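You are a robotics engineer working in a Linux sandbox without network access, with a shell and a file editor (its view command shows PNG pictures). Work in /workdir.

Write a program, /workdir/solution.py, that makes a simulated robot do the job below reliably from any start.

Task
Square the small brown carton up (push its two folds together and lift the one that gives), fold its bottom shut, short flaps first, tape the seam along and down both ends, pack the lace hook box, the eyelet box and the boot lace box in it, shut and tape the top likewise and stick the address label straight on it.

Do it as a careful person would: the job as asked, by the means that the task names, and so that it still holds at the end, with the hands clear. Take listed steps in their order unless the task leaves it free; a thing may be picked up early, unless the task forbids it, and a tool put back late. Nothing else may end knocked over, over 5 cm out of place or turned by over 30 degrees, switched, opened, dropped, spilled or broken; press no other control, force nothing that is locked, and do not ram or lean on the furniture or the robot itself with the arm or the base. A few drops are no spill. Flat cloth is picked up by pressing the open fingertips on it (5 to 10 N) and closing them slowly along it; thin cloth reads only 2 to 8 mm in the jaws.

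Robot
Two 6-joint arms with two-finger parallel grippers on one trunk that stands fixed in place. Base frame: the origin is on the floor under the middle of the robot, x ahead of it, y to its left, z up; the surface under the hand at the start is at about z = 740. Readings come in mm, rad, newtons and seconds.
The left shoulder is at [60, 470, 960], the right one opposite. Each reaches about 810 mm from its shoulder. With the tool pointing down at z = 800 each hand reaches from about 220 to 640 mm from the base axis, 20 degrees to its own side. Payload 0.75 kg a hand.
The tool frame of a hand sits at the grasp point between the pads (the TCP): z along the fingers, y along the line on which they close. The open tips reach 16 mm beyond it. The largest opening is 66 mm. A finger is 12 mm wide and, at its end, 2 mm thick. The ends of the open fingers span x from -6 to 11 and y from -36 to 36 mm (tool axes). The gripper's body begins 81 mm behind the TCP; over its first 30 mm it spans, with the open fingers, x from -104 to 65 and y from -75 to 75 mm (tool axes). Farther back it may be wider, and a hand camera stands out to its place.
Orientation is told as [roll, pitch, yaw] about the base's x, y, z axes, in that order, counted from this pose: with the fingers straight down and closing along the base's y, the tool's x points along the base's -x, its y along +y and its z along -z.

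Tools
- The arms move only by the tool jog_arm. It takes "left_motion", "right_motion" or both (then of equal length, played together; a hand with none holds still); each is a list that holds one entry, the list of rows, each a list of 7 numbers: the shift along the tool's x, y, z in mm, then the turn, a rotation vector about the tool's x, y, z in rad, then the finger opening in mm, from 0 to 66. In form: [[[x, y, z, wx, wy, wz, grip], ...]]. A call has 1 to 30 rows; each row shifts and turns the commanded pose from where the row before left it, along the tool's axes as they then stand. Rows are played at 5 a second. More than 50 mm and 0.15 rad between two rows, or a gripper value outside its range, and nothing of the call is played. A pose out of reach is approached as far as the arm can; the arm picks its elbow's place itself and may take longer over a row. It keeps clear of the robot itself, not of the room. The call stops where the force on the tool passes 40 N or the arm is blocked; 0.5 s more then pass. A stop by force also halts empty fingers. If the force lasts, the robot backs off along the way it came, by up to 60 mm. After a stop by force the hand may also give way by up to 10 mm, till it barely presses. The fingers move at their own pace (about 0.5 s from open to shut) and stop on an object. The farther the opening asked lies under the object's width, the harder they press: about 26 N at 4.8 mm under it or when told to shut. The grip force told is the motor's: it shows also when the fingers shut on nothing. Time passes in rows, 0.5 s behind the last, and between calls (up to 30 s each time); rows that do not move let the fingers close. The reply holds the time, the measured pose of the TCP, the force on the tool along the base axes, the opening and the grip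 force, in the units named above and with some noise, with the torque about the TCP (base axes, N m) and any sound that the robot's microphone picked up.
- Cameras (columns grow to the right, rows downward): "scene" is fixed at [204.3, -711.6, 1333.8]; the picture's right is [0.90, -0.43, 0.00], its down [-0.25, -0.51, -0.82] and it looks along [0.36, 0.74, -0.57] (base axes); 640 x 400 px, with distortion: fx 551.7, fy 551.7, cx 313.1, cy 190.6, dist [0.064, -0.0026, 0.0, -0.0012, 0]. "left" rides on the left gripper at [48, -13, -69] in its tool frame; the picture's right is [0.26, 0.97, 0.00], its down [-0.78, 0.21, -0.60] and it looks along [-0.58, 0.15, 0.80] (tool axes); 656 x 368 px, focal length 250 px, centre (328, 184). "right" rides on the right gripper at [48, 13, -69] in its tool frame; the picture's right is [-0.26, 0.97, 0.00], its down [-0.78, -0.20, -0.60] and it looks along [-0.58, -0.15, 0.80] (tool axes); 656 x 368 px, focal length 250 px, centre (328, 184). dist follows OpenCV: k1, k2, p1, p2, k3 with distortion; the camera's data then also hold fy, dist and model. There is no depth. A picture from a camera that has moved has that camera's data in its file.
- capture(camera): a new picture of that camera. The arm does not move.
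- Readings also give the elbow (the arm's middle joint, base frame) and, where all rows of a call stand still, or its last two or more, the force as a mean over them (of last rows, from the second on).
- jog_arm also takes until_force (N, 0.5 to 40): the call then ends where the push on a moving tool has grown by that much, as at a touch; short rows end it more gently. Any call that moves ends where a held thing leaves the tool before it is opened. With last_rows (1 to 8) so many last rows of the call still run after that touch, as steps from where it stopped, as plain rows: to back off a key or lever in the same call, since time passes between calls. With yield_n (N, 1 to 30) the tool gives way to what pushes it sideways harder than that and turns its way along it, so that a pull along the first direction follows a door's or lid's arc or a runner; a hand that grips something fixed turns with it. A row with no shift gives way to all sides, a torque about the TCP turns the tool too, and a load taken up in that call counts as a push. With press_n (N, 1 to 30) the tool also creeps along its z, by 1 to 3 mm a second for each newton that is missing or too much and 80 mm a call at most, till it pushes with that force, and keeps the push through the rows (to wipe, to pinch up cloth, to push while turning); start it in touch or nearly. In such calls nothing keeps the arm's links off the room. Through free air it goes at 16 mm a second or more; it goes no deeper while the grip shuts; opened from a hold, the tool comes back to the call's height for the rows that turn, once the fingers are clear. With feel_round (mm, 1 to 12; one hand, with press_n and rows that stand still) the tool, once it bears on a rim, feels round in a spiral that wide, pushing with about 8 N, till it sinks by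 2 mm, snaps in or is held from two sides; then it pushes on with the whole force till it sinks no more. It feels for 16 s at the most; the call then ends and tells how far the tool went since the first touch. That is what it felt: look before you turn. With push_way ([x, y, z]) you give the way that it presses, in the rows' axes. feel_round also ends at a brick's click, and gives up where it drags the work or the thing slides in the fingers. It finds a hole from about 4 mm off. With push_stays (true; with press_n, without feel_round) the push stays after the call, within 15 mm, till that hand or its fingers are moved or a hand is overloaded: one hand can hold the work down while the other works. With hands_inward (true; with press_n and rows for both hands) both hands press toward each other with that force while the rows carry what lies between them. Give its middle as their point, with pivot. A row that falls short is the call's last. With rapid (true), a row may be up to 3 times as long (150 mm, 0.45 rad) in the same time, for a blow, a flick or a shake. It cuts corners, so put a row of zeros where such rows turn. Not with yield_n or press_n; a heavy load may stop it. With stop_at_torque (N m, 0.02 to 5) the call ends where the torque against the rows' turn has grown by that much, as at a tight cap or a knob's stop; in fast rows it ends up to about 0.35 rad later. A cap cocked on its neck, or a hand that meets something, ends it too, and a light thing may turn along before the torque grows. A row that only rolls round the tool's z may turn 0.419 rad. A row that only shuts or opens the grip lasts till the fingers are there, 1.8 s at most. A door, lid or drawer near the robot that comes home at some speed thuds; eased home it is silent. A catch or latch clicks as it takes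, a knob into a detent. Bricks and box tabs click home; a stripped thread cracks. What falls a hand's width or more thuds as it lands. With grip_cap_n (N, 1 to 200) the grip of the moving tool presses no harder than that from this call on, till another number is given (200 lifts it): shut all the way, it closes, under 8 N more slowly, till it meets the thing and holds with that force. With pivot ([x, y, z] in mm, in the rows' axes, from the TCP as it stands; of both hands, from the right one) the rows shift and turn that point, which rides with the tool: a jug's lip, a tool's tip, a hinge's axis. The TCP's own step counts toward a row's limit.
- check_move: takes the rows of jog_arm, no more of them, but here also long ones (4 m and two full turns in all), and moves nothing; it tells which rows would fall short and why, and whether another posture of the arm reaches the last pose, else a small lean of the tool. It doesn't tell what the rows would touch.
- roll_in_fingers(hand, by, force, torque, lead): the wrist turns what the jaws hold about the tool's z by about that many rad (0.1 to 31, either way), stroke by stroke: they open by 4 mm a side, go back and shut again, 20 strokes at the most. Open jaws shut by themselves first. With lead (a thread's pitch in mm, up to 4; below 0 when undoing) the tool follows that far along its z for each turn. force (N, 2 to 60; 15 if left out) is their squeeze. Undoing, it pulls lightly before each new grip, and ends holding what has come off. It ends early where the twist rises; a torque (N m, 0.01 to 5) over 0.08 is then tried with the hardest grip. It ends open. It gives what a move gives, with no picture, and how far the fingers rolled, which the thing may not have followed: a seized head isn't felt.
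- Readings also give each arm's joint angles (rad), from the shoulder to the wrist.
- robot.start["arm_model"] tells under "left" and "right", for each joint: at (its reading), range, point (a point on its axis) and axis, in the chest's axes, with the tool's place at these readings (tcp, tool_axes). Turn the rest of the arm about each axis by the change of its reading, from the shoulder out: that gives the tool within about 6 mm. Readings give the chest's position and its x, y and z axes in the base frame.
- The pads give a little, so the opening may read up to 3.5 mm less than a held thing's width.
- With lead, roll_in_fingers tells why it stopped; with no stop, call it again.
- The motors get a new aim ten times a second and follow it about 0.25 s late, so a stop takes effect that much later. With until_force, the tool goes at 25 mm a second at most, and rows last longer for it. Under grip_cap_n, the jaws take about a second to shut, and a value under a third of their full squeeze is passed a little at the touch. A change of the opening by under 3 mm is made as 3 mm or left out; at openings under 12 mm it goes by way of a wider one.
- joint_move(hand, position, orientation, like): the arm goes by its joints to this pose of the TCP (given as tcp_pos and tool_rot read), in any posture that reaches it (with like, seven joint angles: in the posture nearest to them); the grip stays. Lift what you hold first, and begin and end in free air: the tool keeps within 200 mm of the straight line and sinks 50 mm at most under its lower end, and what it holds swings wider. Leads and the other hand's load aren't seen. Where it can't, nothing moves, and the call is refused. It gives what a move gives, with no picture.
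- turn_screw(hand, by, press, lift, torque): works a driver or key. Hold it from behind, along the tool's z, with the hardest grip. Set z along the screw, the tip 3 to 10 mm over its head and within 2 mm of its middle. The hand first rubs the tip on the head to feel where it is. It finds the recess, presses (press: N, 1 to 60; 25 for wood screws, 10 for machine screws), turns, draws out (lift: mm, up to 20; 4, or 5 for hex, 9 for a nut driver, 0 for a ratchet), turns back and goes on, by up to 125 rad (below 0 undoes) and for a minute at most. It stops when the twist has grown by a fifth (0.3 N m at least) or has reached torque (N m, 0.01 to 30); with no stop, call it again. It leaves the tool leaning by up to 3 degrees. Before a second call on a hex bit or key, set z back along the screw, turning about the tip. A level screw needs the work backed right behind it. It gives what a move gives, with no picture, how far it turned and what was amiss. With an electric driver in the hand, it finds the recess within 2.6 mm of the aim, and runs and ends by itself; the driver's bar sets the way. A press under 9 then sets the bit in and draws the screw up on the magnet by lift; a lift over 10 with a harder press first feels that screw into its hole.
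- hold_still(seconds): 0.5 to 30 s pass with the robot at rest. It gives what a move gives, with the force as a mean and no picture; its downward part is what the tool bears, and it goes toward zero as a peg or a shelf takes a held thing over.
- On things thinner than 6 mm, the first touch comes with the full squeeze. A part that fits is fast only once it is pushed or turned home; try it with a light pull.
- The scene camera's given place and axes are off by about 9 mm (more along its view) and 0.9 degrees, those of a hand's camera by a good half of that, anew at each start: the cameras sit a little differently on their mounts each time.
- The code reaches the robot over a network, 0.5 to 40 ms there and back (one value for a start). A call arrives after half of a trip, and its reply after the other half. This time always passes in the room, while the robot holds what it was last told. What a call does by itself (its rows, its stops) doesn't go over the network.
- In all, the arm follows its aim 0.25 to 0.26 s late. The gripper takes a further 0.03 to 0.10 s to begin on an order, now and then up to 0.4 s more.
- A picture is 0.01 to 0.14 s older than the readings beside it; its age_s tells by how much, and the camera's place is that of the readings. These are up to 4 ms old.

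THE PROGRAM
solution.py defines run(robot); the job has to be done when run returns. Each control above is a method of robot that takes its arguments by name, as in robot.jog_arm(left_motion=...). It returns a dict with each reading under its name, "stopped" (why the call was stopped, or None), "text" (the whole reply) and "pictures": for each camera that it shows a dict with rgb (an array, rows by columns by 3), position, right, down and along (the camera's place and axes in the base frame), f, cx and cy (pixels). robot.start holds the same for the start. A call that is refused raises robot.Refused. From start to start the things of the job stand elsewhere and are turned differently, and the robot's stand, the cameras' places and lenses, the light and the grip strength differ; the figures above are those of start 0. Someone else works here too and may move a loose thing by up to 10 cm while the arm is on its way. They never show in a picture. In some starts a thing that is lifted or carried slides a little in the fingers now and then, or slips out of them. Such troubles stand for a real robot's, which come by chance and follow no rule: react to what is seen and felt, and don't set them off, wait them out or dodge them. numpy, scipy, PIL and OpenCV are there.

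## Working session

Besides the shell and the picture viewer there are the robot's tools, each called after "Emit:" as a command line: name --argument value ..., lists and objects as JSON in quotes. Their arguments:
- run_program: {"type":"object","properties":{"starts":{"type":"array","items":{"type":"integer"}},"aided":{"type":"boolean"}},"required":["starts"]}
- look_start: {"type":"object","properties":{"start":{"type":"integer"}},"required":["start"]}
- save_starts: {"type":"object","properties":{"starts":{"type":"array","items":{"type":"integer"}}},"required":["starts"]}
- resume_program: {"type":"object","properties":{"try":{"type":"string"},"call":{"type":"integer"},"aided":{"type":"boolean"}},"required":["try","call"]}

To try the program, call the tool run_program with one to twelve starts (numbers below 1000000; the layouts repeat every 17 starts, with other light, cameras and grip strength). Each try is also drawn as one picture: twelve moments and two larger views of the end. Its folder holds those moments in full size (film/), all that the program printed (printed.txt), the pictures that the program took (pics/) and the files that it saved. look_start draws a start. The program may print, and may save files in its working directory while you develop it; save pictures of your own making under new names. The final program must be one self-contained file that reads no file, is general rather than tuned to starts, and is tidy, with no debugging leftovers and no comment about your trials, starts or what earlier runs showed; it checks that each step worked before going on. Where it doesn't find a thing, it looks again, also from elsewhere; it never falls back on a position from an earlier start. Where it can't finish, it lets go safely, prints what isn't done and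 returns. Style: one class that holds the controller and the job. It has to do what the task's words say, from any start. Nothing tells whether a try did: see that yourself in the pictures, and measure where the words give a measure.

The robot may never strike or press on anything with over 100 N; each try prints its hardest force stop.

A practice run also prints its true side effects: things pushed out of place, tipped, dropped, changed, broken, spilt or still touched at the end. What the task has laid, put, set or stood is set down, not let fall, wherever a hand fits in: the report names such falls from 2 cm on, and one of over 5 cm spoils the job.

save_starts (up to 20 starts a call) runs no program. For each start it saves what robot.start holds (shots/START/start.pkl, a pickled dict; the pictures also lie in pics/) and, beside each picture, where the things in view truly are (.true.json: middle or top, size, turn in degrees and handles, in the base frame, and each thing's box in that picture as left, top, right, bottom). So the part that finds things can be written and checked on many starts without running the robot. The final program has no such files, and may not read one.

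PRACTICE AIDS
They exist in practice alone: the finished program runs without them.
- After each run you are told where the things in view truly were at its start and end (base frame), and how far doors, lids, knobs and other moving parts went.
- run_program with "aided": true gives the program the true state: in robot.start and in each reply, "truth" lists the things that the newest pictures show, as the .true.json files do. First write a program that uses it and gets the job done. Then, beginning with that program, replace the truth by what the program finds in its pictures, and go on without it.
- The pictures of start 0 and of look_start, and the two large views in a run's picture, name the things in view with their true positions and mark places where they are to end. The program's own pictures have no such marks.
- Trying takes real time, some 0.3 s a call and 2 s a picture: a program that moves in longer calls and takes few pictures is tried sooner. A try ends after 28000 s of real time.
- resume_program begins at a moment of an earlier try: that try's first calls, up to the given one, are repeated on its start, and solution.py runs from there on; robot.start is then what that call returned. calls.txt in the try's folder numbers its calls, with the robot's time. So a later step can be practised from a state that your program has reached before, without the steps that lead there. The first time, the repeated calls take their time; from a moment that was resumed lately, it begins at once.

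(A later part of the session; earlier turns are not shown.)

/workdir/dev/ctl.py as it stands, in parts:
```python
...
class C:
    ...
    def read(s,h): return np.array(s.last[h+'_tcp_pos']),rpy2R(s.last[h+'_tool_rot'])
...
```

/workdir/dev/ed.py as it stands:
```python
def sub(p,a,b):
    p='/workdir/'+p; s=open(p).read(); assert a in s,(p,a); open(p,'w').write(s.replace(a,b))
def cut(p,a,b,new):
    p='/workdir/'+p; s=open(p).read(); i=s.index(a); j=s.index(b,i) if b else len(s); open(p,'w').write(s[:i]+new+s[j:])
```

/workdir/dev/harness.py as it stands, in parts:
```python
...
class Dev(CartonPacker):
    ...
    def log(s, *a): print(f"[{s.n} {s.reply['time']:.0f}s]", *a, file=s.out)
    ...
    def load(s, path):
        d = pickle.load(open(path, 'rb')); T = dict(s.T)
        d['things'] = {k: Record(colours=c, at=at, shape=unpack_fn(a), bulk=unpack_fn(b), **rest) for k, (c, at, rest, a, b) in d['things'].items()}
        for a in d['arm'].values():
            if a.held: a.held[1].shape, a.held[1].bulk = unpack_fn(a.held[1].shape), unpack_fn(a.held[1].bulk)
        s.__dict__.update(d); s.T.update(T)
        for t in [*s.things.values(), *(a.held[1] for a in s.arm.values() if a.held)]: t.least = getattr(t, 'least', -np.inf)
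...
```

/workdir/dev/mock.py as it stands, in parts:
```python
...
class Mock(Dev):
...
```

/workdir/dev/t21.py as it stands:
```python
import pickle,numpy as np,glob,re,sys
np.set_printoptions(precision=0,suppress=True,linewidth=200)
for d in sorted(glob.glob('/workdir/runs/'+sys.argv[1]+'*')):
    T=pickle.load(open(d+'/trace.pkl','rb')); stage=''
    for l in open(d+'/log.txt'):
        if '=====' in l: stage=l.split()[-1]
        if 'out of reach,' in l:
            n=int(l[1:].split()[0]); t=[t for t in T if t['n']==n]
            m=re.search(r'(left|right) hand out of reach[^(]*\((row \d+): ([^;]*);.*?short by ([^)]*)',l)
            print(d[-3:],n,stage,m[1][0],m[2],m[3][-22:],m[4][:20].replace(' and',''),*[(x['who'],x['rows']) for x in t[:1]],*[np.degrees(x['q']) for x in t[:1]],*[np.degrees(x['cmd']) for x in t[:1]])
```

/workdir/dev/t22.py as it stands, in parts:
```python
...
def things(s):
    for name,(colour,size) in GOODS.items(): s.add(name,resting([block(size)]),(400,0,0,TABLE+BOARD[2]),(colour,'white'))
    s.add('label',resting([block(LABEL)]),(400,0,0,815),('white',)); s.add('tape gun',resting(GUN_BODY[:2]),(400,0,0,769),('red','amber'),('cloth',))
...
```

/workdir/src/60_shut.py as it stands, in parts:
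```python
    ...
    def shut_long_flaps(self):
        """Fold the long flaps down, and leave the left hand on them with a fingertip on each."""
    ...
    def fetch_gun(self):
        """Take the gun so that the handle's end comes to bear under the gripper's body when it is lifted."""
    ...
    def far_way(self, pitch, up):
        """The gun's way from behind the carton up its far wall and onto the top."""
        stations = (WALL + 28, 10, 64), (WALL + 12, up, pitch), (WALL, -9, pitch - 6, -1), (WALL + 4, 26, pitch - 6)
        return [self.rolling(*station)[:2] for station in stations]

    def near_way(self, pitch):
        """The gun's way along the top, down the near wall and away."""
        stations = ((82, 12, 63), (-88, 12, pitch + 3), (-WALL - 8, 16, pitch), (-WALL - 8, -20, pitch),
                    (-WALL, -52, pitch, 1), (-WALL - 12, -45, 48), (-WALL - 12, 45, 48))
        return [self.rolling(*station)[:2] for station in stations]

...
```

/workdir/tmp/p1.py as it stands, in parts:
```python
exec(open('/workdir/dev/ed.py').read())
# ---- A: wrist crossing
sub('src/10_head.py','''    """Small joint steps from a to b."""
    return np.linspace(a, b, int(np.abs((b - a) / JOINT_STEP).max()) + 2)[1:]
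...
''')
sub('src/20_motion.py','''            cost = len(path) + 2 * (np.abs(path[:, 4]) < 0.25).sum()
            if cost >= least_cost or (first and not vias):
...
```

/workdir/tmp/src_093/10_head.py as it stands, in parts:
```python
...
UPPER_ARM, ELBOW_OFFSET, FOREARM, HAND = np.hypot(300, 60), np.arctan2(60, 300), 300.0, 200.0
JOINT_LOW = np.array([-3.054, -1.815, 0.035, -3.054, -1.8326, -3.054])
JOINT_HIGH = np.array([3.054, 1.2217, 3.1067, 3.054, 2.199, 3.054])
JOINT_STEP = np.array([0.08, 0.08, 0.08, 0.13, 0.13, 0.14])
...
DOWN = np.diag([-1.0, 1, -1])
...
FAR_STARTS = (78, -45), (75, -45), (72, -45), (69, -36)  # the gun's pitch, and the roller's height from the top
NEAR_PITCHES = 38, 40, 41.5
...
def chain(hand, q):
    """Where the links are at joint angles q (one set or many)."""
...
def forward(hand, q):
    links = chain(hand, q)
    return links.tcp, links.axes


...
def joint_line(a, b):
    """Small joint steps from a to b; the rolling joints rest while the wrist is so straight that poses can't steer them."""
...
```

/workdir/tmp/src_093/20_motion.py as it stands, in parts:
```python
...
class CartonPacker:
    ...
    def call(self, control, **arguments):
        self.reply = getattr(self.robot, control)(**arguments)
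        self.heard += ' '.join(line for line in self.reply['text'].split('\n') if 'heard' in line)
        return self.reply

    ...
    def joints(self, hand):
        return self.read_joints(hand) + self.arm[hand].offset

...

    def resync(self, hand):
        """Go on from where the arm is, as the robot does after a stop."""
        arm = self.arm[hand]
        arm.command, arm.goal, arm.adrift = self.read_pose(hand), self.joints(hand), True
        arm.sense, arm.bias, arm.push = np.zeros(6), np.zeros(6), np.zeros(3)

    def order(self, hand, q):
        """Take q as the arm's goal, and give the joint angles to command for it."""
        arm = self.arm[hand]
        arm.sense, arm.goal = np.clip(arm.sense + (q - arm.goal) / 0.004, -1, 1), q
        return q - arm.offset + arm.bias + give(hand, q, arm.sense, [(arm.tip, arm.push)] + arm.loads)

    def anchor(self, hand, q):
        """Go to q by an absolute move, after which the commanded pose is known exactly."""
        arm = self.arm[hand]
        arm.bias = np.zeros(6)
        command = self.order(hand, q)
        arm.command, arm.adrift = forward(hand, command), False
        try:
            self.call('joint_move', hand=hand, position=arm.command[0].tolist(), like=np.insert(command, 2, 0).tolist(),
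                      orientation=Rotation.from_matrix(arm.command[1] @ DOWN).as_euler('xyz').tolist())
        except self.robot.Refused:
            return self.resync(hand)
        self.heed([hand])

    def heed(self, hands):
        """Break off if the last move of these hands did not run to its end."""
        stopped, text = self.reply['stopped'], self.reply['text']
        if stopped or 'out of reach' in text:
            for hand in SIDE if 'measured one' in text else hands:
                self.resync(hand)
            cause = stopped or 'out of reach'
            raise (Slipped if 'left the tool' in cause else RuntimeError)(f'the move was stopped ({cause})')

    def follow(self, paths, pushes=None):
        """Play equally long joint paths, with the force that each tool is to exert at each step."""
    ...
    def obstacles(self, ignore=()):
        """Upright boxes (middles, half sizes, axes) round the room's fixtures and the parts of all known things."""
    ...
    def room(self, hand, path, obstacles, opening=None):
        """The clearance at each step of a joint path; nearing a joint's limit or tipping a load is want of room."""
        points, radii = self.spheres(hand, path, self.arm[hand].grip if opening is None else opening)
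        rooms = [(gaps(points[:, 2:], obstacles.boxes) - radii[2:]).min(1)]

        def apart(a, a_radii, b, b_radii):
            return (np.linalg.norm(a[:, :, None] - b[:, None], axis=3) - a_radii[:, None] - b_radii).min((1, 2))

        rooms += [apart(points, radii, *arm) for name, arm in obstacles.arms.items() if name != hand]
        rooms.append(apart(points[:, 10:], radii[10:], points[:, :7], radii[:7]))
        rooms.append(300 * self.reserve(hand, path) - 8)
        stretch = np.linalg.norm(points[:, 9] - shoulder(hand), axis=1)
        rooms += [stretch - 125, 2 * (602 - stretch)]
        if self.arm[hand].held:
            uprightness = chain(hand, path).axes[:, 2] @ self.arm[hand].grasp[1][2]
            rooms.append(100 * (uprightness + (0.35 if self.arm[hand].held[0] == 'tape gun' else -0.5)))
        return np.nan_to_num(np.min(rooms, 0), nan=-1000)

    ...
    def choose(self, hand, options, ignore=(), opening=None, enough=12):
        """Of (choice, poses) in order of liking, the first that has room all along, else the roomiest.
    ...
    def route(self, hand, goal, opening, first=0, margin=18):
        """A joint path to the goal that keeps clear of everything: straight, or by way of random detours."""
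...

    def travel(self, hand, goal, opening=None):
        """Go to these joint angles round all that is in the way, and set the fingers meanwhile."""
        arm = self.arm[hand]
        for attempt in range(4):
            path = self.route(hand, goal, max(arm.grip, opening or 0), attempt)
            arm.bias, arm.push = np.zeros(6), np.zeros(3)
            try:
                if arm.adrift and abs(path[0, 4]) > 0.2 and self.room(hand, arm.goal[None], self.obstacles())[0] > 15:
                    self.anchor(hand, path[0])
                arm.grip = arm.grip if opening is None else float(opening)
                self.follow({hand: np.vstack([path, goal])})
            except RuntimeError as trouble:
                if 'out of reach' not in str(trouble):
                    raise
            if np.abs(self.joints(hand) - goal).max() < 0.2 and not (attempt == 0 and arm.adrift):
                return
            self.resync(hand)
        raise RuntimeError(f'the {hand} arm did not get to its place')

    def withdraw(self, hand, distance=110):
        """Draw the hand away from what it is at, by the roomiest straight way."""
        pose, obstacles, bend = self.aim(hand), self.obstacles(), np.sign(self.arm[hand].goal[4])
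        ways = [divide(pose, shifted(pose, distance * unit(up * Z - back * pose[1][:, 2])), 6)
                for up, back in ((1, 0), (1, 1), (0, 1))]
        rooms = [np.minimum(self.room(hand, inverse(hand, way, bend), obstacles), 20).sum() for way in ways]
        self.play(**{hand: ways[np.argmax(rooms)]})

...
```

```bash
cd /workdir; f(){ awk -F'[][ ]' -v a=$2 -v b=$3 '$2>=a && $2<=b' runs/$1/log.txt | grep -v "settle\|SAVED" | sed -E 's/ +/ /g; s/\. / /g; s/L tip[^R]*R tip/R/; s/tilt 90 W.*//; s/\[ /[/g; s/ \]/]/g' | cut -c1-${W:-210}; }; f 093_start137 281 308; echo; f 093_start151 304 322
```

```text
[281 667s] .roll_on_wall:1489 R[443.7 -122.6 899.2] m[-2.2 -4.3 -3.7] F[28 16 6] w23.6 g33.1 ROLLER[115.3 -15.5 -13.5] turned[-2.3 -1.5 6.7] axle[-0.2 2.1] TRUE [371.4 -170.6 861] -145.0 
[282 668s] .roll_on_wall:1489 R[443.6 -122.4 904.1] m[1.1 -1.9 1.5] F[-12 -8 -17] w23.6 g32.8 ROLLER[115.8 -14.7 -8.5] turned[-2.5 -1.3 6.8] axle[0.6 2.2] 
[283 669s] .roll_on_wall:1489 R[434 -124.6 902.5] m[-5.2 -1.8 -0.1] F[-12 -8 -17] w23.6 g32.7 ROLLER[112.3 -22.4 -11.2] turned[-3.4 -1.5 6.5] axle[-1.7 2] TRUE [362.5 -171.5 861] -142.0 
[284 670s] .roll_on_wall:1489 R[465.7 -104.2 903.8] m[-0.3 0.7 -1.7] F[21 12 6] w21.7 g33.5 ROLLER[126.2 -20.4 -12.6] turned[-0.6 -0.7 0] axle[-3.9 1] 
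[285 671s] .roll_on_wall:1489 R[459.3 -93.7 903.7] m[-0.3 -0.1 -1.8] F[-1 -2 -9] w21.7 g32.5 ROLLER[126.9 -8.2 -12.6] turned[-0.7 -0.8 -0.1] axle[-3.9 1] TRUE [362.4 -171.6 861] -142.0 
[286 672s] !! jog_arm ['heard: rip'] [0.3 0.9 21.6] [-12.8 -8.7 -17.5]
[286 672s] .roll_on_wall:1489 R[429.5 -112 901.8] m[-5.5 -2 -0.9] F[-13 -9 -18] w22.9 g32.9 ROLLER[113.7 -6.3 -14.3] turned[-0.8 -0.9 5.8] axle[-3.7 0.9] TRUE [362.5 -171.5 861] -142.0 
[287 674s] .start_tape:1513 R[455 -89.8 904.3] m[-0.2 -0.5 -1.2] F[19 13 6] w21.7 g32.6 ROLLER[127.5 -2.9 -14.7] turned[-0.1 -0.7 0.1] axle[-4.4 0.9] TRUE [362.4 -171.6 861] -142.0 
[288 675s] .start_tape:1513 R[454.9 -89.1 940.8] m[-0.3 0.3 0.3] F[-18 -13 -18] w21.7 g33.2 ROLLER[128.1 -1.6 22.3] turned[0.1 -0.7 0.1] axle[-4.4 0.9] 
[289 677s] .start_tape:1513 R[425.9 -107.8 939] m[0.3 1.2 -1.5] F[18 12 8] w21.7 g32.8 ROLLER[93.5 1.3 20.3] turned[-0.1 -0.6 0.2] axle[-4.4 0.9] 
[290 678s] !! jog_arm ['heard: rip'] [0.5 1.5 21.1] [10.3 7.1 21]
[290 678s] .roll_on_top:1485 R[422.1 -111.4 929.3] m[1.4 0.8 3.7] F[10 7 21] w21.7 g33.1 ROLLER[87.9 0.7 10.4] turned[0.5 -1 0.2] axle[-5.1 1.1] 
[291 679s] .finish_tape:1534 R[421.7 -111.1 929.2] m[1.1 1.2 3.6] F[10 6 21] w21.7 g33.5 ROLLER[87.9 0.7 10.4] turned[0.5 -1.1 0.2] axle[-5.1 1.1] 
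[292 681s] .finish_tape:1534 R[422 -111 929.3] m[1.3 1.3 3.7] F[8 5 19] w21.7 g33.1 ROLLER[87.9 0.7 10.4] turned[0.4 -1.1 0.1] axle[-5.1 1.1] 
[293 682s] .finish_tape:1534 R[421.9 -111 929.3] m[1.3 1.3 3.7] F[3 2 14] w21.7 g32.6 ROLLER[87.9 0.7 10.4] turned[0.4 -1.1 0.1] axle[-5.1 1.1] 
[294 684s] .finish_tape:1535 R[421.9 -111.1 929.3] m[1.3 1.2 3.7] F[2 1 12] w21.7 g33.0 ROLLER[87.9 0.7 10.4] turned[0.5 -1.1 0.1] axle[-5.1 1.1] 
[295 687s] !! jog_arm ['heard: rip, rip, rip'] [-0.5 -2 16.8] [9.1 5.7 11.9]
[295 687s] .roll_on_top:1485 R[377.4 -140 925.2] m[0.4 1.3 4.2] F[9 6 12] w22.0 g32.9 ROLLER[43.9 4.3 11.1] turned[0.3 -1 2.6] axle[-4.7 0.9] 
[296 690s] !! jog_arm ['heard: rip'] [0.2 -3 16] [7.3 4.1 11.9]
[296 690s] .roll_on_top:1485 R[340.3 -165.9 921.8] m[1.6 0.8 3.4] F[7 4 12] w22.3 g32.5 ROLLER[3.3 8.2 10] turned[1.3 -0.7 3.6] axle[-5.7 0.1] 
[297 692s] !! jog_arm ['heard: rip, rip'] [0.2 -2.6 17.5] [6.4 2.4 13.8]
[297 692s] .roll_on_top:1485 R[302.9 -190.4 917.7] m[2.1 1.4 3.3] F[6 2 14] w22.6 g33.3 ROLLER[-36.6 10.4 10.4] turned[1.9 -1.1 5.2] axle[-6 0] 
[298 696s] !! jog_arm ['heard: rip, rip'] [-2.1 -1.8 15.7] [8.1 1.2 14.3]
[298 696s] .roll_on_top:1485 R[266.6 -217.1 912.9] m[5.1 0.9 4.8] F[8 1 14] w22.9 g33.3 ROLLER[-79.7 11 10.7] turned[0.8 -1.2 6] axle[-5.3 1] 
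[299 697s] .finish_tape:1540 R[282.3 -209.3 931.3] m[3.3 -2.9 0.8] F[4 2 4] w21.7 g33.1 ROLLER[-78.2 14.8 19.5] turned[1.1 -0.2 0.7] axle[-5.4 0.1] 
[300 698s] .finish_tape:1541 L tip[336.9 -130.2 917.3] m[-3.9 -1 2.2] F[-3 7 24] ROLLER[-78.4 15.3 19.3] turned[1.2 -0.2 0.3] axle[-5.4 -0.1] 
[301 700s] .round_near_edge:1522 R[252.7 -218.8 933.2] m[-0.1 5 4.7] F[2 2 4] w21.7 g33.1 ROLLER[-110 34.5 13.4] turned[-0.6 1.4 -0.8] axle[-2 -1] 
[302 701s] .round_near_edge:1524 R[250.4 -219.2 911.7] m[-2.4 4.6 3.2] F[0 2 4] w21.7 g32.8 ROLLER[-114.7 34.6 -11.2] turned[0.8 1.3 -1.6] axle[-3 -2.1] 
[303 702s] .round_near_edge:1526 R[252.4 -220.2 896.7] m[-2.1 2.5 2.2] F[-1 2 4] w21.7 g32.3 ROLLER[-113.9 33.3 -26.2] turned[0.8 1.3 -1.6] axle[-3.4 -2] 
[304 703s] .roll_on_wall:1489 R[266.1 -215.3 902.2] m[-0.5 -0.7 1.2] F[-2 -2 5] w23.2 g33.0 ROLLER[-113.4 33.2 -34.9] turned[0.6 2.4 -6.7] axle[-2.7 -2] 
[305 704s] .roll_on_wall:1489 R[265.5 -213.9 900.3] m[-3.4 -0.8 -3.7] F[-2 -2 3] w23.2 g33.4 ROLLER[-115.1 35.1 -37.4] turned[1.6 2.2 -7.2] axle[-3.5 -3] 
[306 706s] .roll_on_wall:1489 R[268.8 -210.8 904.6] m[-2.3 0.8 -2.4] F[-4 -2 2] w23.6 g32.8 ROLLER[-113.6 33.5 -34.4] turned[2.3 1.8 -7.1] axle[-3.9 -3.1] TRUE [365.4 -169.6 861] -142.0 
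[307 707s] .roll_on_wall:1489 R[271.8 -206.6 909.1] m[-1.5 3.6 -1] F[-4 -4 5] w23.9 g32.9 ROLLER[-113 33.8 -31.9] turned[4.8 0.8 -7.4] axle[-6 -5] TRUE [368.4 -167.6 861] -142.0 
[308 708s] .roll_on_wall:1489 R[272.1 -203.9 910.7] m[-3.4 4.8 -2.5] F[-3 -0 2] w24.2 g33.0 ROLLER[-115.5 32.9 -32.6] turned[7.7 -0.7 -8.4] axle[-9 -7] TRUE [369.4 -167.6 861] -142.0 

[304 706s] .roll_on_top:1485 R[458.1 -153 931.3] m[14 -2.1 5.9] F[2 2 1] w21.7 g31.7 ROLLER[84.8 -12.7 18.4] turned[1.8 1.4 0.1] axle[-2.7 -0.9] 
[305 708s] .roll_on_top:1485 R[464.3 -141.3 954.1] m[14.1 5.6 19.6] F[5 3 -4] w21.7 g31.7 ROLLER[94.1 -8.4 41.3] turned[0.3 1.3 -0.5] axle[-0.4 -1] 
[306 709s] .roll_on_top:1485 R[471.5 -153.8 958] m[12.9 7.9 23.5] F[-7 -3 -14] w21.7 g32.5 ROLLER[95.3 -22.7 45.4] turned[-0.1 1.3 0.1] axle[0.2 -1.1] 
[307 710s] .roll_on_top:1485 R[465.7 -170.2 931.3] m[13.1 -4.5 5.9] F[-5 -2 -4] w21.7 g32.2 ROLLER[82.4 -32.8 18.3] turned[-0.7 1.5 0.5] axle[-0.5 -0.1] 
[308 711s] .roll_on_top:1485 R[474.1 -154.5 955.8] m[15.5 7.2 21.3] F[6 2 -5] w21.7 g32.1 ROLLER[97 -24.3 43.4] turned[0.2 1.4 0.2] axle[-0.2 -0.9] 
[309 714s] .roll_on_top:1485 R[441.7 -102.5 959.7] m[12.9 7.1 25.2] F[-13 -8 -14] w21.7 g31.8 ROLLER[98.9 36.3 47.4] turned[0 1.5 0.1] axle[0.2 -1.1] 
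[310 715s] .roll_on_top:1485 R[434.4 -116.7 928.1] m[11.7 -3 2.7] F[-4 -3 -4] w21.7 g32.1 ROLLER[85.7 28.6 15.4] turned[-0.4 1.5 0.3] axle[-0.2 0.2] 
[311 716s] .finish_tape:1534 R[434.5 -116.7 928] m[11.8 -3.1 2.5] F[-4 -3 -4] w21.7 g31.7 ROLLER[86.6 28.5 15.4] turned[-0.7 1.7 0.3] axle[0 0] 
[312 718s] .finish_tape:1534 R[434.2 -117.2 927.5] m[11.5 -3.6 2] F[-4 -3 -5] w21.7 g32.5 ROLLER[84.7 27.7 14.5] turned[-1 1.6 -0.3] axle[0.4 0.3] TRUE [365.2 -186.3 861] -146.0 
[313 719s] .finish_tape:1534 R[433.8 -117.4 927.1] m[11 -3.7 1.7] F[-4 -3 -5] w21.7 g32.1 ROLLER[85.4 27.7 14.4] turned[-1 1.6 0.1] axle[0.4 0.3] 
[314 720s] .finish_tape:1535 R[433.8 -117.4 927] m[11 -3.7 1.6] F[-4 -2 -5] w21.7 g32.9 ROLLER[86.6 28.1 14.4] turned[-0.4 1.5 0.5] axle[-0.2 0.2] 
[315 724s] .roll_on_top:1485 R[404.5 -171.3 924.8] m[9.5 -3.3 3.8] F[9 6 6] w21.7 g31.7 ROLLER[30.6 -0.3 10.3] turned[0.1 1.2 -0] axle[-1.1 -0] 
[316 725s] !! jog_arm ['heard: snap, rip'] [0.1 -2.4 18.3] [-8.1 -4.1 -8.9]
[316 725s] .roll_on_top:1485 R[402.7 -174.7 925] m[9.7 -5.4 4.8] F[-8 -4 -9] w21.7 g31.7 ROLLER[27.7 -1.4 11.2] turned[-0.3 1.5 0.1] axle[-0.7 0.1] 
[317 728s] !! jog_arm ['heard: rip'] [0.5 -2.4 17.9] [6.9 4.3 8.2]
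[317 728s] .roll_on_top:1485 R[368.8 -194.7 925.2] m[11.9 -1.4 6.8] F[7 4 8] w21.7 g32.0 ROLLER[-11.3 1.2 11] turned[-0 1.2 0.1] axle[-0.7 0.1] 
[318 730s] !! jog_arm ['heard: rip, rip'] [0.1 -1.8 18.7] [5 6.1 7.1]
[318 730s] .roll_on_top:1485 R[332.3 -219.7 923.3] m[13 -1.5 8.4] F[5 6 7] w21.7 g32.2 ROLLER[-50.8 1.1 10.5] turned[0.4 1.2 1.5] axle[-1.1 -0] 
[319 733s] !! jog_arm ['heard: rip, rip'] [-0.7 -1.7 17] [5.4 0.5 8.9]
[319 733s] .roll_on_top:1485 R[295.6 -243 915.1] m[15 0.8 5] F[5 0 9] w22.3 g31.8 ROLLER[-85.6 2.9 9.6] turned[0.5 1.1 4.8] axle[-0.8 0] 
[320 734s] .finish_tape:1540 R[314.7 -231.1 942.4] m[17.6 1.8 11.9] F[5 4 3] w21.7 g32.1 ROLLER[-74.9 3.2 26.2] turned[0.2 1.4 0.3] axle[-0.7 0] 
[321 735s] .finish_tape:1541 L tip[346.3 -138.3 918.3] m[-3.1 1.1 3.2] F[-0 0 24] ROLLER[-76.1 3.2 24.4] turned[0 1.4 -0.3] axle[-0.7 0] 
[322 737s] .round_near_edge:1522 R[291.9 -246.5 940.8] m[21.1 3.9 12.3] F[4 -1 2] w21.7 g31.8 ROLLER[-102.1 3.7 20.1] turned[0.1 1.1 -0.6] axle[-0.7 0.9] 
```

```bash
cd /workdir; cat > dev/rg.sh <<'E'
#!/bin/bash
# rg.sh RUN_startN from to : log lines between two call numbers, left hand left out
awk -F'[][ ]' -v a=$2 -v b=$3 '$2>=a && $2<=b' /workdir/runs/$1/log.txt | grep -v "SAVED" | grep -v "${NO:-settle}" | sed -E 's/ +/ /g; s/\. / /g; s/L tip[^R]*R tip/R/; s/tilt 90 W.*//; s/\[ /[/g; s/ \]/]/g' | cut -c1-${W:-210}
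E
chmod +x dev/rg.sh; NO=zzz dev/rg.sh 093_start151 283 304
```

```text
[283 682s] .start_tape:1505 R[493.6 -113.2 893.5] m[10.6 3.6 24] F[-21 -13 -18] w21.7 g32.0 ROLLER[134.7 0.5 -17] turned[2.4 1.4 -0.4] axle[-2.4 -1.1] 
[284 682s] .settle:483 R[494.3 -111.2 878.9] m[11.3 5.6 9.4] F[26 14 8] w21.7 g31.8 ROLLER[135.9 -0 -30.8] turned[-0.7 1.5 -0.6] axle[0.2 -0.9] 
[285 683s] .settle:483 R[491.6 -112.6 882.6] m[8.6 4.2 13.1] F[-1 0 -12] w21.7 g32.0 ROLLER[133.1 -0.2 -26.8] turned[-0.5 1.3 -0.5] axle[0.4 -1.1] 
[286 684s] .settle:483 R[497.7 -108.4 891.9] m[14.8 8.4 22.4] F[13 7 -1] w21.7 g31.9 ROLLER[139.9 -0.7 -18.2] turned[-1 1.4 -0.6] axle[1.1 -1] 
[287 685s] .roll_on_wall:1489 R[473.3 -123.5 888.1] m[10.5 6.7 19] F[6 5 -8] w21.7 g31.6 ROLLER[115 2.7 -21.3] turned[1 1.4 0.5] axle[-1.7 -1.9] 
[288 686s] .roll_on_wall:1489 R[472 -124.8 891.2] m[12.6 7.6 22.1] F[-17 -10 -17] w21.7 g31.8 ROLLER[116.9 2.8 -19.4] turned[1.7 1.5 1.4] axle[-2.5 -2] 
[289 688s] .roll_on_wall:1489 R[467.1 -128.5 890.7] m[11 6.1 21.4] F[-20 -9 -18] w22.0 g32.4 ROLLER[114.3 2.4 -19.2] turned[1.8 1.4 2.4] axle[-3 -1.9] 
[290 689s] !! jog_arm ['heard: rip'] [-0.3 0.6 23] [-19.2 -10.1 -17.3]
[290 689s] .roll_on_wall:1489 R[462.5 -130.2 890.4] m[9.8 6.7 21] F[-19 -10 -17] w22.3 g31.8 ROLLER[114.4 1.8 -20.3] turned[0.4 1.4 3.7] axle[-1.7 -1.9] 
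[291 690s] !! jog_arm ['heard: rip'] [-0.7 -0.6 23.4] [-16.9 -8.7 -17]
[291 690s] .touch_wall:1497 R[457.6 -133.7 890.6] m[8.2 5.4 21] F[-17 -9 -17] w22.6 g31.9 ROLLER[115 0.8 -20.5] turned[0.8 1.6 5.7] axle[-2.4 -2.1] TRUE [366.2 -186.3 861] -146.0 
[292 692s] !! jog_arm ['heard: rip'] [-0.7 0.3 23.3] [20.6 10.7 10.8]
[292 692s] .roll_on_wall:1489 R[446.8 -132 922.8] m[0.3 1.8 20.1] F[21 11 11] w22.0 g31.3 ROLLER[92.3 9.5 11.3] turned[0.2 1.5 1.6] axle[-2.1 -1.8] 
[293 693s] !! jog_arm ['heard: rip'] [-0.2 0.9 23.2] [17.8 11.3 7.8]
[293 693s] .start_tape:1513 R[487.1 -108.7 927.7] m[13.8 7.4 22.2] F[18 11 8] w21.7 g31.6 ROLLER[135.5 5.9 16.5] turned[1.3 1.3 0.6] axle[-1.2 -1.2] 
[294 694s] .start_tape:1513 R[485.6 -108.3 965] m[12.3 7.7 24.5] F[-20 -10 -20] w21.7 g31.7 ROLLER[133.5 6.6 52.4] turned[0.4 1.3 0.4] axle[-0.2 -0.9] 
[295 696s] .start_tape:1513 R[457.8 -126.7 962] m[14.1 9 21.5] F[18 9 8] w21.7 g32.0 ROLLER[99.6 6.9 49.4] turned[-0 1.4 0.3] axle[0.2 -1.1] 
[296 697s] .roll_on_top:1485 R[451.9 -138.1 941.2] m[13.1 0.8 15.6] F[2 2 2] w21.7 g31.8 ROLLER[87.8 2.6 28.3] turned[2.4 1.4 0] axle[-2.5 -1.1] 
[297 698s] .roll_on_top:1485 R[451 -140.9 929.3] m[13 -1.4 3.8] F[-7 -2 -7] w21.7 g31.8 ROLLER[86.4 1 16.3] turned[1.2 1.6 0.4] axle[-1.6 -0.9] 
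[298 699s] .roll_on_top:1485 R[450.3 -142.1 928.3] m[12.7 -2.4 2.9] F[-9 -5 -9] w21.7 g32.0 ROLLER[85.1 -2 15.3] turned[-0.2 1.2 0.4] axle[-0.5 -0.1] 
[299 700s] .roll_on_top:1485 R[457.7 -131.1 954.3] m[14 4.5 19.8] F[0 0 -11] w21.7 g32.3 ROLLER[97.2 4.3 42.4] turned[0.8 1.4 0.5] axle[-0.8 -1.1] 
[300 702s] .roll_on_top:1485 R[452.4 -116.8 956] m[15.2 7.6 21.5] F[2 1 -8] w21.7 g32.3 ROLLER[100.3 18.1 43.4] turned[0.1 1.4 0.2] axle[-0.2 -0.9] 
[301 703s] .roll_on_top:1485 R[443.9 -129.8 932.3] m[12.8 -1.4 6.9] F[1 1 1] w21.7 g32.0 ROLLER[86 11.9 19.3] turned[-0.2 1.4 0.1] axle[-0.5 -0.1] 
[302 704s] .roll_on_top:1485 R[451.8 -118.5 955.9] m[14.6 5.8 21.4] F[7 3 -4] w21.7 g31.9 ROLLER[98.1 18.1 43.4] turned[0.8 1.5 -0] axle[-0.8 -1.1] 
[303 705s] .roll_on_top:1485 R[463.1 -137.8 958] m[12.9 9.1 23.5] F[5 4 -4] w21.7 g32.5 ROLLER[97.6 -5 45.4] turned[-0.2 1.4 0.1] axle[0.2 -1.1] 
[304 706s] .roll_on_top:1485 R[458.1 -153 931.3] m[14 -2.1 5.9] F[2 2 1] w21.7 g31.7 ROLLER[84.8 -12.7 18.4] turned[1.8 1.4 0.1] axle[-2.7 -0.9] 
```

```bash
cd /workdir; NO=zzz dev/rg.sh 093_start151 274 283; python3 - <<'E'
import pickle,numpy as np
np.set_printoptions(precision=1,suppress=True,linewidth=200)
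T=[t for t in pickle.load(open('/workdir/runs/093_start151/trace.pkl','rb')) if t['h']=='right' and 270<=t['n']<=290]
for t in T: print(t['n'],t['who'],t['rows'],t['adrift'],np.degrees(t['cmd']),np.degrees(t['q']-t['cmd']))
E
sed -n 275,290p runs/093_start151/calls.txt | cut -c1-200
```

```text
[274 660s] .fetch_gun:1426 R[430 -548 751.8] m[-3.5 -0.4 -2] F[-8 3 -10] 
[275 661s] .fetch_gun:1428 R[423.6 -546.4 756.4] m[0.4 -1.9 2.7] F[7 -2 2] 
[276 662s] .settle:483 R[420.8 -544.4 751.7] m[-2.5 0 -2.1] F[-5 -1 5] 
[277 663s] .settle:483 R[423.1 -544.3 753.7] m[-0.1 0.1 -0.1] F[-4 1 -1] 
[278 665s] .fingers:498 R[424.1 -543.9 753.5] m[0.9 0.5 -0.3] F[-6 -0 -2] w21.7 g32.5 
[279 667s] .fetch_gun:1436 R[610.6 -638.4 831.2] m[-1.1 -0.7 -0.8] F[5 1 -16] w21.7 g32.1 ROLLER[-62.8 -505.2 -86.4] turned[0.6 0.8 -0.5] axle[4.7 56.7] 
[279 667s] choose right (78, -45) room 8 [29 13 66 30 78 79.] 0.0s
[280 672s] !! jog_arm ["right hand out of reach, approached as far as the arm can: row 16 (row 16: the arm can't take that pose from this posture; short by 15.0 mm and 0.052 rad)"] [-0.8 0.7 24.1] [-5.9 0.6 -10
[283 682s] .start_tape:1505 R[493.6 -113.2 893.5] m[10.6 3.6 24] F[-21 -13 -18] w21.7 g32.0 ROLLER[134.7 0.5 -17] turned[2.4 1.4 -0.4] axle[-2.4 -1.1] 
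270 settle 1 False [ -6.7  27.  154.5  10.4 -56.1  -0.5] [ 1.3  1.8  0.3  1.3 -0.2  0.4]
271 settle 1 False [ -7.2  26.3 155.3   9.9 -56.1  -0.6] [ 1.4  1.9 -0.4  1.4 -0.1  0.6]
272 settle 1 False [ -7.3  27.6 155.6   9.8 -56.1  -0.8] [ 1.4  0.4 -0.6  1.8 -0.   0.2]
273 play 3 False [ -7.5  31.7 153.1   9.3 -58.4  -0. ] [1.1 0.1 0.5 1.  0.7 0.1]
274 play 5 False [ -8.7  29.9 149.1   8.6 -53.5  -1.4] [ 1.1  1.7  0.7  1.1 -0.2  0.3]
275 play 4 False [ -7.8  30.5 152.    9.2 -56.1  -0.5] [ 0.5  1.  -0.5  0.5 -0.3  0.2]
276 settle 1 False [ -7.4  31.3 151.2   9.8 -55.3  -0.5] [ 0.5  0.6  0.3  0.3 -0.5  0.2]
277 settle 1 False [ -7.3  30.1 150.8  10.  -55.7  -0.5] [ 0.7  1.8  0.5  0.6 -0.7  0.2]
278 fingers 7 False [ -7.3  30.1 150.8  10.  -55.7  -0.5] [ 1.   1.8  0.3  1.2 -0.4  0.3]
279 play 8 False [ -7.6   3.1 153.5  14.8 -32.7  -7.8] [ 0.9  2.5  0.4  1.2 -0.2 -0.4]
280 travel 35 True [ 11.3 -27.2 117.7  15.3  -1.1   5.3] [  0.1   0.   -0.1  11.7   0.  -11.7]
282 travel 22 True [29.1 11.5 66.  30.5 80.4 77.6] [ 0.3  0.1 -2.  -1.2  1.1  1.3]
283 play 5 True [30.  30.2 42.4 28.9 96.8 87.4] [ 0.1  1.9 -5.3 -1.   2.6  1.7]
284 settle 1 True [29.5 27.7 45.9 29.7 94.2 86. ] [ 0.5  3.8 -4.9 -1.5  2.4  2.1]
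285 settle 1 True [29.3 26.8 46.1 30.1 94.6 85.6] [ 0.4  4.5 -5.3 -1.5  2.7  2.3]
286 settle 1 True [29.3 26.5 46.2 30.1 93.8 85.4] [ 0.3  4.  -5.4 -1.3  2.8  1.8]
287 play 3 True [29.3 25.9 47.2 30.  97.6 88.8] [ 0.3  4.3 -5.9 -1.2  2.2  1.1]
288 play 3 True [29.4 29.4 44.3 30.2 99.6 90.3] [ 0.2  1.9 -5.6 -1.2  2.   0.5]
289 play 3 True [ 29.4  30.6  42.1  30.3 101.6  91.8] [ 0.2  2.2 -6.3 -1.3  2.2  0.7]
290 play 3 True [ 29.5  32.   39.7  30.5 103.7  93.4] [ 0.1  2.4 -6.7 -1.   2.2  0.5]
275 661.4 s jog_arm
276 662.1 s jog_arm
277 662.9 s jog_arm
278 665.0 s jog_arm
279 667.2 s jog_arm
280 672.5 s jog_arm
281 679.3 s jog_arm
282 680.0 s jog_arm
283 681.6 s jog_arm
284 682.4 s jog_arm
285 683.1 s jog_arm
286 684.0 s jog_arm
287 685.2 s jog_arm
288 686.3 s jog_arm
289 687.5 s jog_arm
290 688.6 s jog_arm
```

```bash
cd /workdir; python3 dev/t21.py 093 | cut -c1-200 | tail -20; cat dev/t6.py; grep -h "SAVED.*shift1" runs/093_start147/log.txt runs/093_start136/log.txt; NO=zzz dev/rg.sh 093_start147 244 284 | grep -E "measure|choose|shift_carton|carry"
```

```text
141 51 survey r row 2  meet the robot's body 10.0 mm 0.017 ra ('travel', 3) [109. -30. 152. -46.  65. 113.] [109. -30. 152. -46.  65. 113.]
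141 326 turn l row 11 pose from this posture 11.0 mm 0.017 ra ('travel', 17) [ 42.  11. 106.   6.   1.   6.] [ 42.  11. 106.  -2.   1.  14.]
142 393 tape1 r row 2  meet the robot's body 21.0 mm 0.017 ra ('play', 3) [-54.  17. 171. -57. -58.  -8.] [-54.  17. 171. -57. -58.  -8.]
142 428 tape1 r row 2  meet the robot's body 18.0 mm 0.017 ra ('play', 3) [-54.  17. 170. -58. -58.  -8.] [-54.  17. 170. -58. -58.  -8.]
143 727 square l row 17 pose from this posture 29.0 mm 0.087 ra ('travel', 24) [  29.    8.   90. -100.   -1.   27.] [ 29.   8.  90. -99.  -1.  25.]
146 51 survey r row 15  meet the robot's body 13.0 mm 0.07 rad ('travel', 78) [109. -44. 148. -48.  87. -67.] [110. -44. 148. -48.  87. -67.]
146 52 survey r row 1  meet the robot's body 26.0 mm 0.122 ra ('travel', 8) [109. -44. 148. -47.  87. -67.] [109. -44. 148. -47.  87. -67.]
146 53 survey r row 1  meet the robot's body 16.0 mm 0.087 ra ('travel', 7) [109. -44. 148. -48.  87. -67.] [109. -44. 148. -48.  87. -67.]
146 54 survey r row 1  meet the robot's body 19.0 mm 0.0 rad ('travel', 8) [109. -44. 148. -48.  87. -67.] [109. -44. 148. -48.  87. -67.]
147 297 tape1 r row 1  meet the robot's body 4.0 mm 0.0 rad ('play', 2) [ 13.  44. 160.   9. -87.   9.] [ 13.  44. 160.  10. -87.   9.]
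147 347 tape1 r row 5 pose from this posture 12.0 mm 0.035 ra ('travel', 44) [ 14. -48.  85. 101.  48. -24.] [-164.  -47.   85. -131.   72.   62.]
149 30 survey l row 21 pose from this posture 14.0 mm 0.052 ra ('travel', 32) [70. 20. 93. 80.  0. 40.] [70. 20. 93. 74.  0. 46.]
149 288 tape1 r row 16 pose from this posture 9.0 mm 0.035 rad ('travel', 42) [ 25. -36.  60.  12.  52.  26.] [-158.  -35.   60. -167.  100.   37.]
150 60 survey r row 5  meet the robot's body 3.0 mm 0.07 rad ('travel', 38) [109. -24. 153. 134. -72. 101.] [109. -24. 153. 134. -72. 101.]
150 61 survey r row 1  meet the robot's body 11.0 mm 0.105 ra ('travel', 5) [109. -24. 153. 134. -72. 101.] [109. -24. 153. 134. -72. 101.]
150 63 survey r row 3  meet the robot's body 5.0 mm 0.105 rad ('travel', 5) [109. -24. 153. 133. -73. 105.] [109. -24. 153. 133. -73. 105.]
150 64 survey r row 1  meet the robot's body 19.0 mm 0.0 rad ('travel', 5) [109. -24. 153. 133. -73. 105.] [109. -24. 153. 133. -73. 105.]
150 113 square l row 21 pose from this posture 25.0 mm 0.087 ra ('travel', 24) [ 21.   8.  89. -70.  -1.  -4.] [ 21.   8.  89. 110.   1. 176.]
151 280 tape1 r row 16 pose from this posture 15.0 mm 0.052 ra ('travel', 35) [ 11. -27. 118.  27.  -1.  -6.] [ 11. -27. 118.  15.  -1.   5.]
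151 441 tape1 r row 14 pose from this posture 10.0 mm 0.035 ra ('travel', 21) [-12. -13. 145.  10.   1.  18.] [ -12.  -13.  145. -178.   -1. -154.]
exec(open('/workdir/dev/mock.py').read())
for i in map(int,sys.argv[1:]) if sys.argv[1:] else range(17):
    s=Mock(i); t=time.time(); c=s.things['carton']; a0=c.at.copy()
    try:
        s.push_board(); s.square_up(); s.rooms.append(f'drag{(c.at-a0)[:2].round()}')
        s.stand_up(); s.start_short_flaps(); s.crease_short_flaps(); s.shift_carton(BOTTOM_SPOT); s.rooms.append(f"B{(s.things['carton'].at[:3]-BOTTOM_SPOT).round()}"); s.shut_and_tape(); s.turn_over(); s.rooms.append(f"U{(s.things['carton'].at[:3]).round()}"); s.shift_carton(TOP_SPOT); s.rooms.append(f"T{(s.things['carton'].at[:3]-TOP_SPOT).round()}")
        for n in GOODS: s.pack(n)
        s.shut_and_tape(); s.stick_label(); r='ok'
    except Exception as e:
        r=str(e)+' @'+'>'.join(f.name for f in traceback.extract_tb(e.__traceback__)[1:4]) if isinstance(e,RuntimeError) else traceback.format_exc()[-700:]
    print(i,r,*s.rooms,f"{s.reply['time']:.0f}s cpu{time.time()-t:.0f}",flush=True)
[251 628s] SAVED /workdir/tmp/ck/628.3_3749_-6047_shift1 call 251
[259 607s] SAVED /workdir/tmp/ck/607.3_3759_-7048_shift1 call 259
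[250 627s] measure carton [55, 56, 57] from [399 -150 35 86.4 -4.1 90 0.2 90] to [404 -150.1 34.6 87.2 -1.9 90 1.5 90] sup 0.85 sh 0.98 TRUE [405.4 -148 861] -144.0 
[255 635s] measure tape gun [58, 59] from [444.9 -429.6 -0 769] to [445.4 -429.6 -0.1 769] sup 0.74 sh 0.93 TRUE [448.0, -430.0, 769.0] 0.0 tilt 0
[255 635s] choose right ((45, 55), 180) room 20 [12 33 63 42 102 70.] 0.0s
[256 640s] choose left ((38, 36), 0) room 35 [68 19 88 -24 24 30.] 0.0s
[272 669s] measure carton [60, 61] from [404 -150.1 34.6 87.2 90 90 90 90] to [405.9 -155.5 35.4 85.4 90 88 90 90] sup 0.77 sh 0.97 TRUE [410.4 -154.6 861] -145.0 
[272 669s] choose right (6,) room 11 [10 6 165 11 -46 -2.] 0.0s
[274 674s] measure tape gun [62] from [445.4 -429.6 -0.1 769] to [444.1 -431 -1 769] sup 0.64 sh 0.93 TRUE [448.0, -430.0, 769.0] 0.0 tilt 0
[284 686s] choose right (72, -45) room 33 [31 24 49 30 84 82.] 0.1s
```

```bash
cd /workdir; python3 - <<'E'
exec(open('/workdir/dev/ed.py').read())
sub('src/10_head.py',"JOINT_HIGH = np.array([3.054,","JOINT_HIGH = np.array([1.75,")
sub('src/20_motion.py',"""        rooms += [stretch - 125, 2 * (602 - stretch)]
""","""        outward = UPPER_ARM * np.sin(path[:, 1] + ELBOW_OFFSET) + FOREARM * np.sin(path[:, 1] + path[:, 2])
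        rooms += [stretch - 125, 2 * (602 - stretch), outward - 45]
""")
cut('src/20_motion.py','    def resync(self','    def order(','''    def resync(self, hand):
        """Go on from where the arm is, as the robot does after a stop; the commanded pose is then only guessed."""
        arm = self.arm[hand]
        arm.sense, arm.bias, arm.push = np.zeros(6), np.zeros(6), np.zeros(3)
        arm.goal, arm.adrift = self.joints(hand), True
        arm.command = forward(hand, self.order(hand, arm.goal))

''')
cut('src/20_motion.py','    def anchor(self','    def heed(','''    def anchor(self, hand):
        """In free air: learn the commanded pose anew, by an absolute move or else from where the arm rests."""
        arm = self.arm[hand]
        command = self.order(hand, arm.goal)
        if abs(arm.goal[4]) > 0.2 and self.room(hand, arm.goal[None], self.obstacles())[0] > 15:
            p, axes = forward(hand, command)
            with suppress(self.robot.Refused):
                self.call('joint_move', hand=hand, position=p.tolist(), like=np.insert(command, 2, 0).tolist(),
                          orientation=Rotation.from_matrix(axes @ DOWN).as_euler('xyz').tolist())
                arm.command, arm.adrift = (p, axes), False
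                return self.heed([hand])
        arm.command = forward(hand, command + self.joints(hand) - arm.goal)

''')
cut('src/20_motion.py','    def travel(self','    def withdraw(','''    def travel(self, hand, goal, opening=None):
        """Go to these joint angles round all that is in the way, and set the fingers meanwhile."""
        arm = self.arm[hand]
        for attempt in range(4):
            path = self.route(hand, goal, max(arm.grip, opening or 0), attempt)
            arm.bias, arm.push = np.zeros(6), np.zeros(3)
            try:
                if arm.adrift:
                    self.anchor(hand)
                arm.grip = arm.grip if opening is None else float(opening)
                self.follow({hand: np.vstack([path, goal])})
                if np.abs(self.joints(hand) - goal).max() < 0.2:
                    if arm.adrift:
                        self.anchor(hand)
                        self.follow({hand: [goal]})
                    return
            except RuntimeError as trouble:
                if 'out of reach' not in str(trouble):
                    raise
            self.resync(hand)
        raise RuntimeError(f'the {hand} arm did not get to its place')

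''')
E
cat > dev/t32.py <<'E'
exec(open('/workdir/dev/mock.py').read())
def setup(i,ck,at=None):
    s=Mock(i); s.load(glob.glob('/workdir/tmp/ck/'+ck+'*')[0]); c=s.things['carton']
    if at is not None: c.at[:3]=at
    s.call('hold_still'); s.shut_long_flaps(); s.fetch_gun()
    ways = ((far, s.far_way(*far) + s.near_way(near)) for far in FAR_STARTS for near in NEAR_PITCHES)
    return s,s.choose('right',ways,['carton','left'],enough=8)
if __name__=='__main__':
  for i,ck,at in ((11,'628.3_3749',(405.9,-155.5,35.4)),(0,'607.3_3759',(363.8,-113.2,33.9))):
    s,b=setup(i,ck,at); a=s.arm['right']; ob=s.obstacles()
    print(np.degrees(a.goal),np.degrees(b.start),s.room('right',np.array([a.goal,b.start]),ob))
    n=0;t=time.time()
    for k in range(6):
        try: print(len(s.route('right',b.start,22)),end=' ')
        except RuntimeError: print('X',end=' ')
    print(time.time()-t)
    p=joint_line(a.goal,b.start); print(s.room('right',p,ob).round()); print((chain('right',p).axes[:,2]@a.grasp[1][2]).round(1))
E
python3 dev/t32.py
```

```text
[  8.5   1.8 161.5  11.3 -38.5  -3.9] [30.8 24.2 49.3 30.  83.8 81.6] [12.3 27.3]
X 50 54 X 37 35 66.17360019683838
[   7.    5.    2.   -6.  -23.  -45.  -68.  -90. -114. -125. -135. -138. -139. -137. -132. -125. -115. -103.  -88.  -70.  -51.  -30.   -7.   18.   27.]
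[ 1.   1.   0.9  0.9  0.9  0.9  0.9  0.9  0.9  0.8  0.8  0.8  0.7  0.7  0.6  0.5  0.5  0.4  0.3  0.3  0.2  0.1  0.1  0.  -0. ]
[-20.1   9.2 147.6 -53.6 -38.5  22.8] [38.1 20.5 55.1 26.6 77.8 88.2] [-11.7  26.1]
31 42 35 51 27 29 29.121185064315796
[  18.    6.  -16.  -35.  -53.  -69.  -84.  -97. -108. -116. -118. -115. -119. -131. -126. -151. -119.  -79.  -32.   22.   26.]
[1.  1.  1.  1.  1.  1.  1.  1.  1.  1.  1.  0.9 0.9 0.8 0.7 0.6 0.5 0.4 0.2 0.1 0. ]
```

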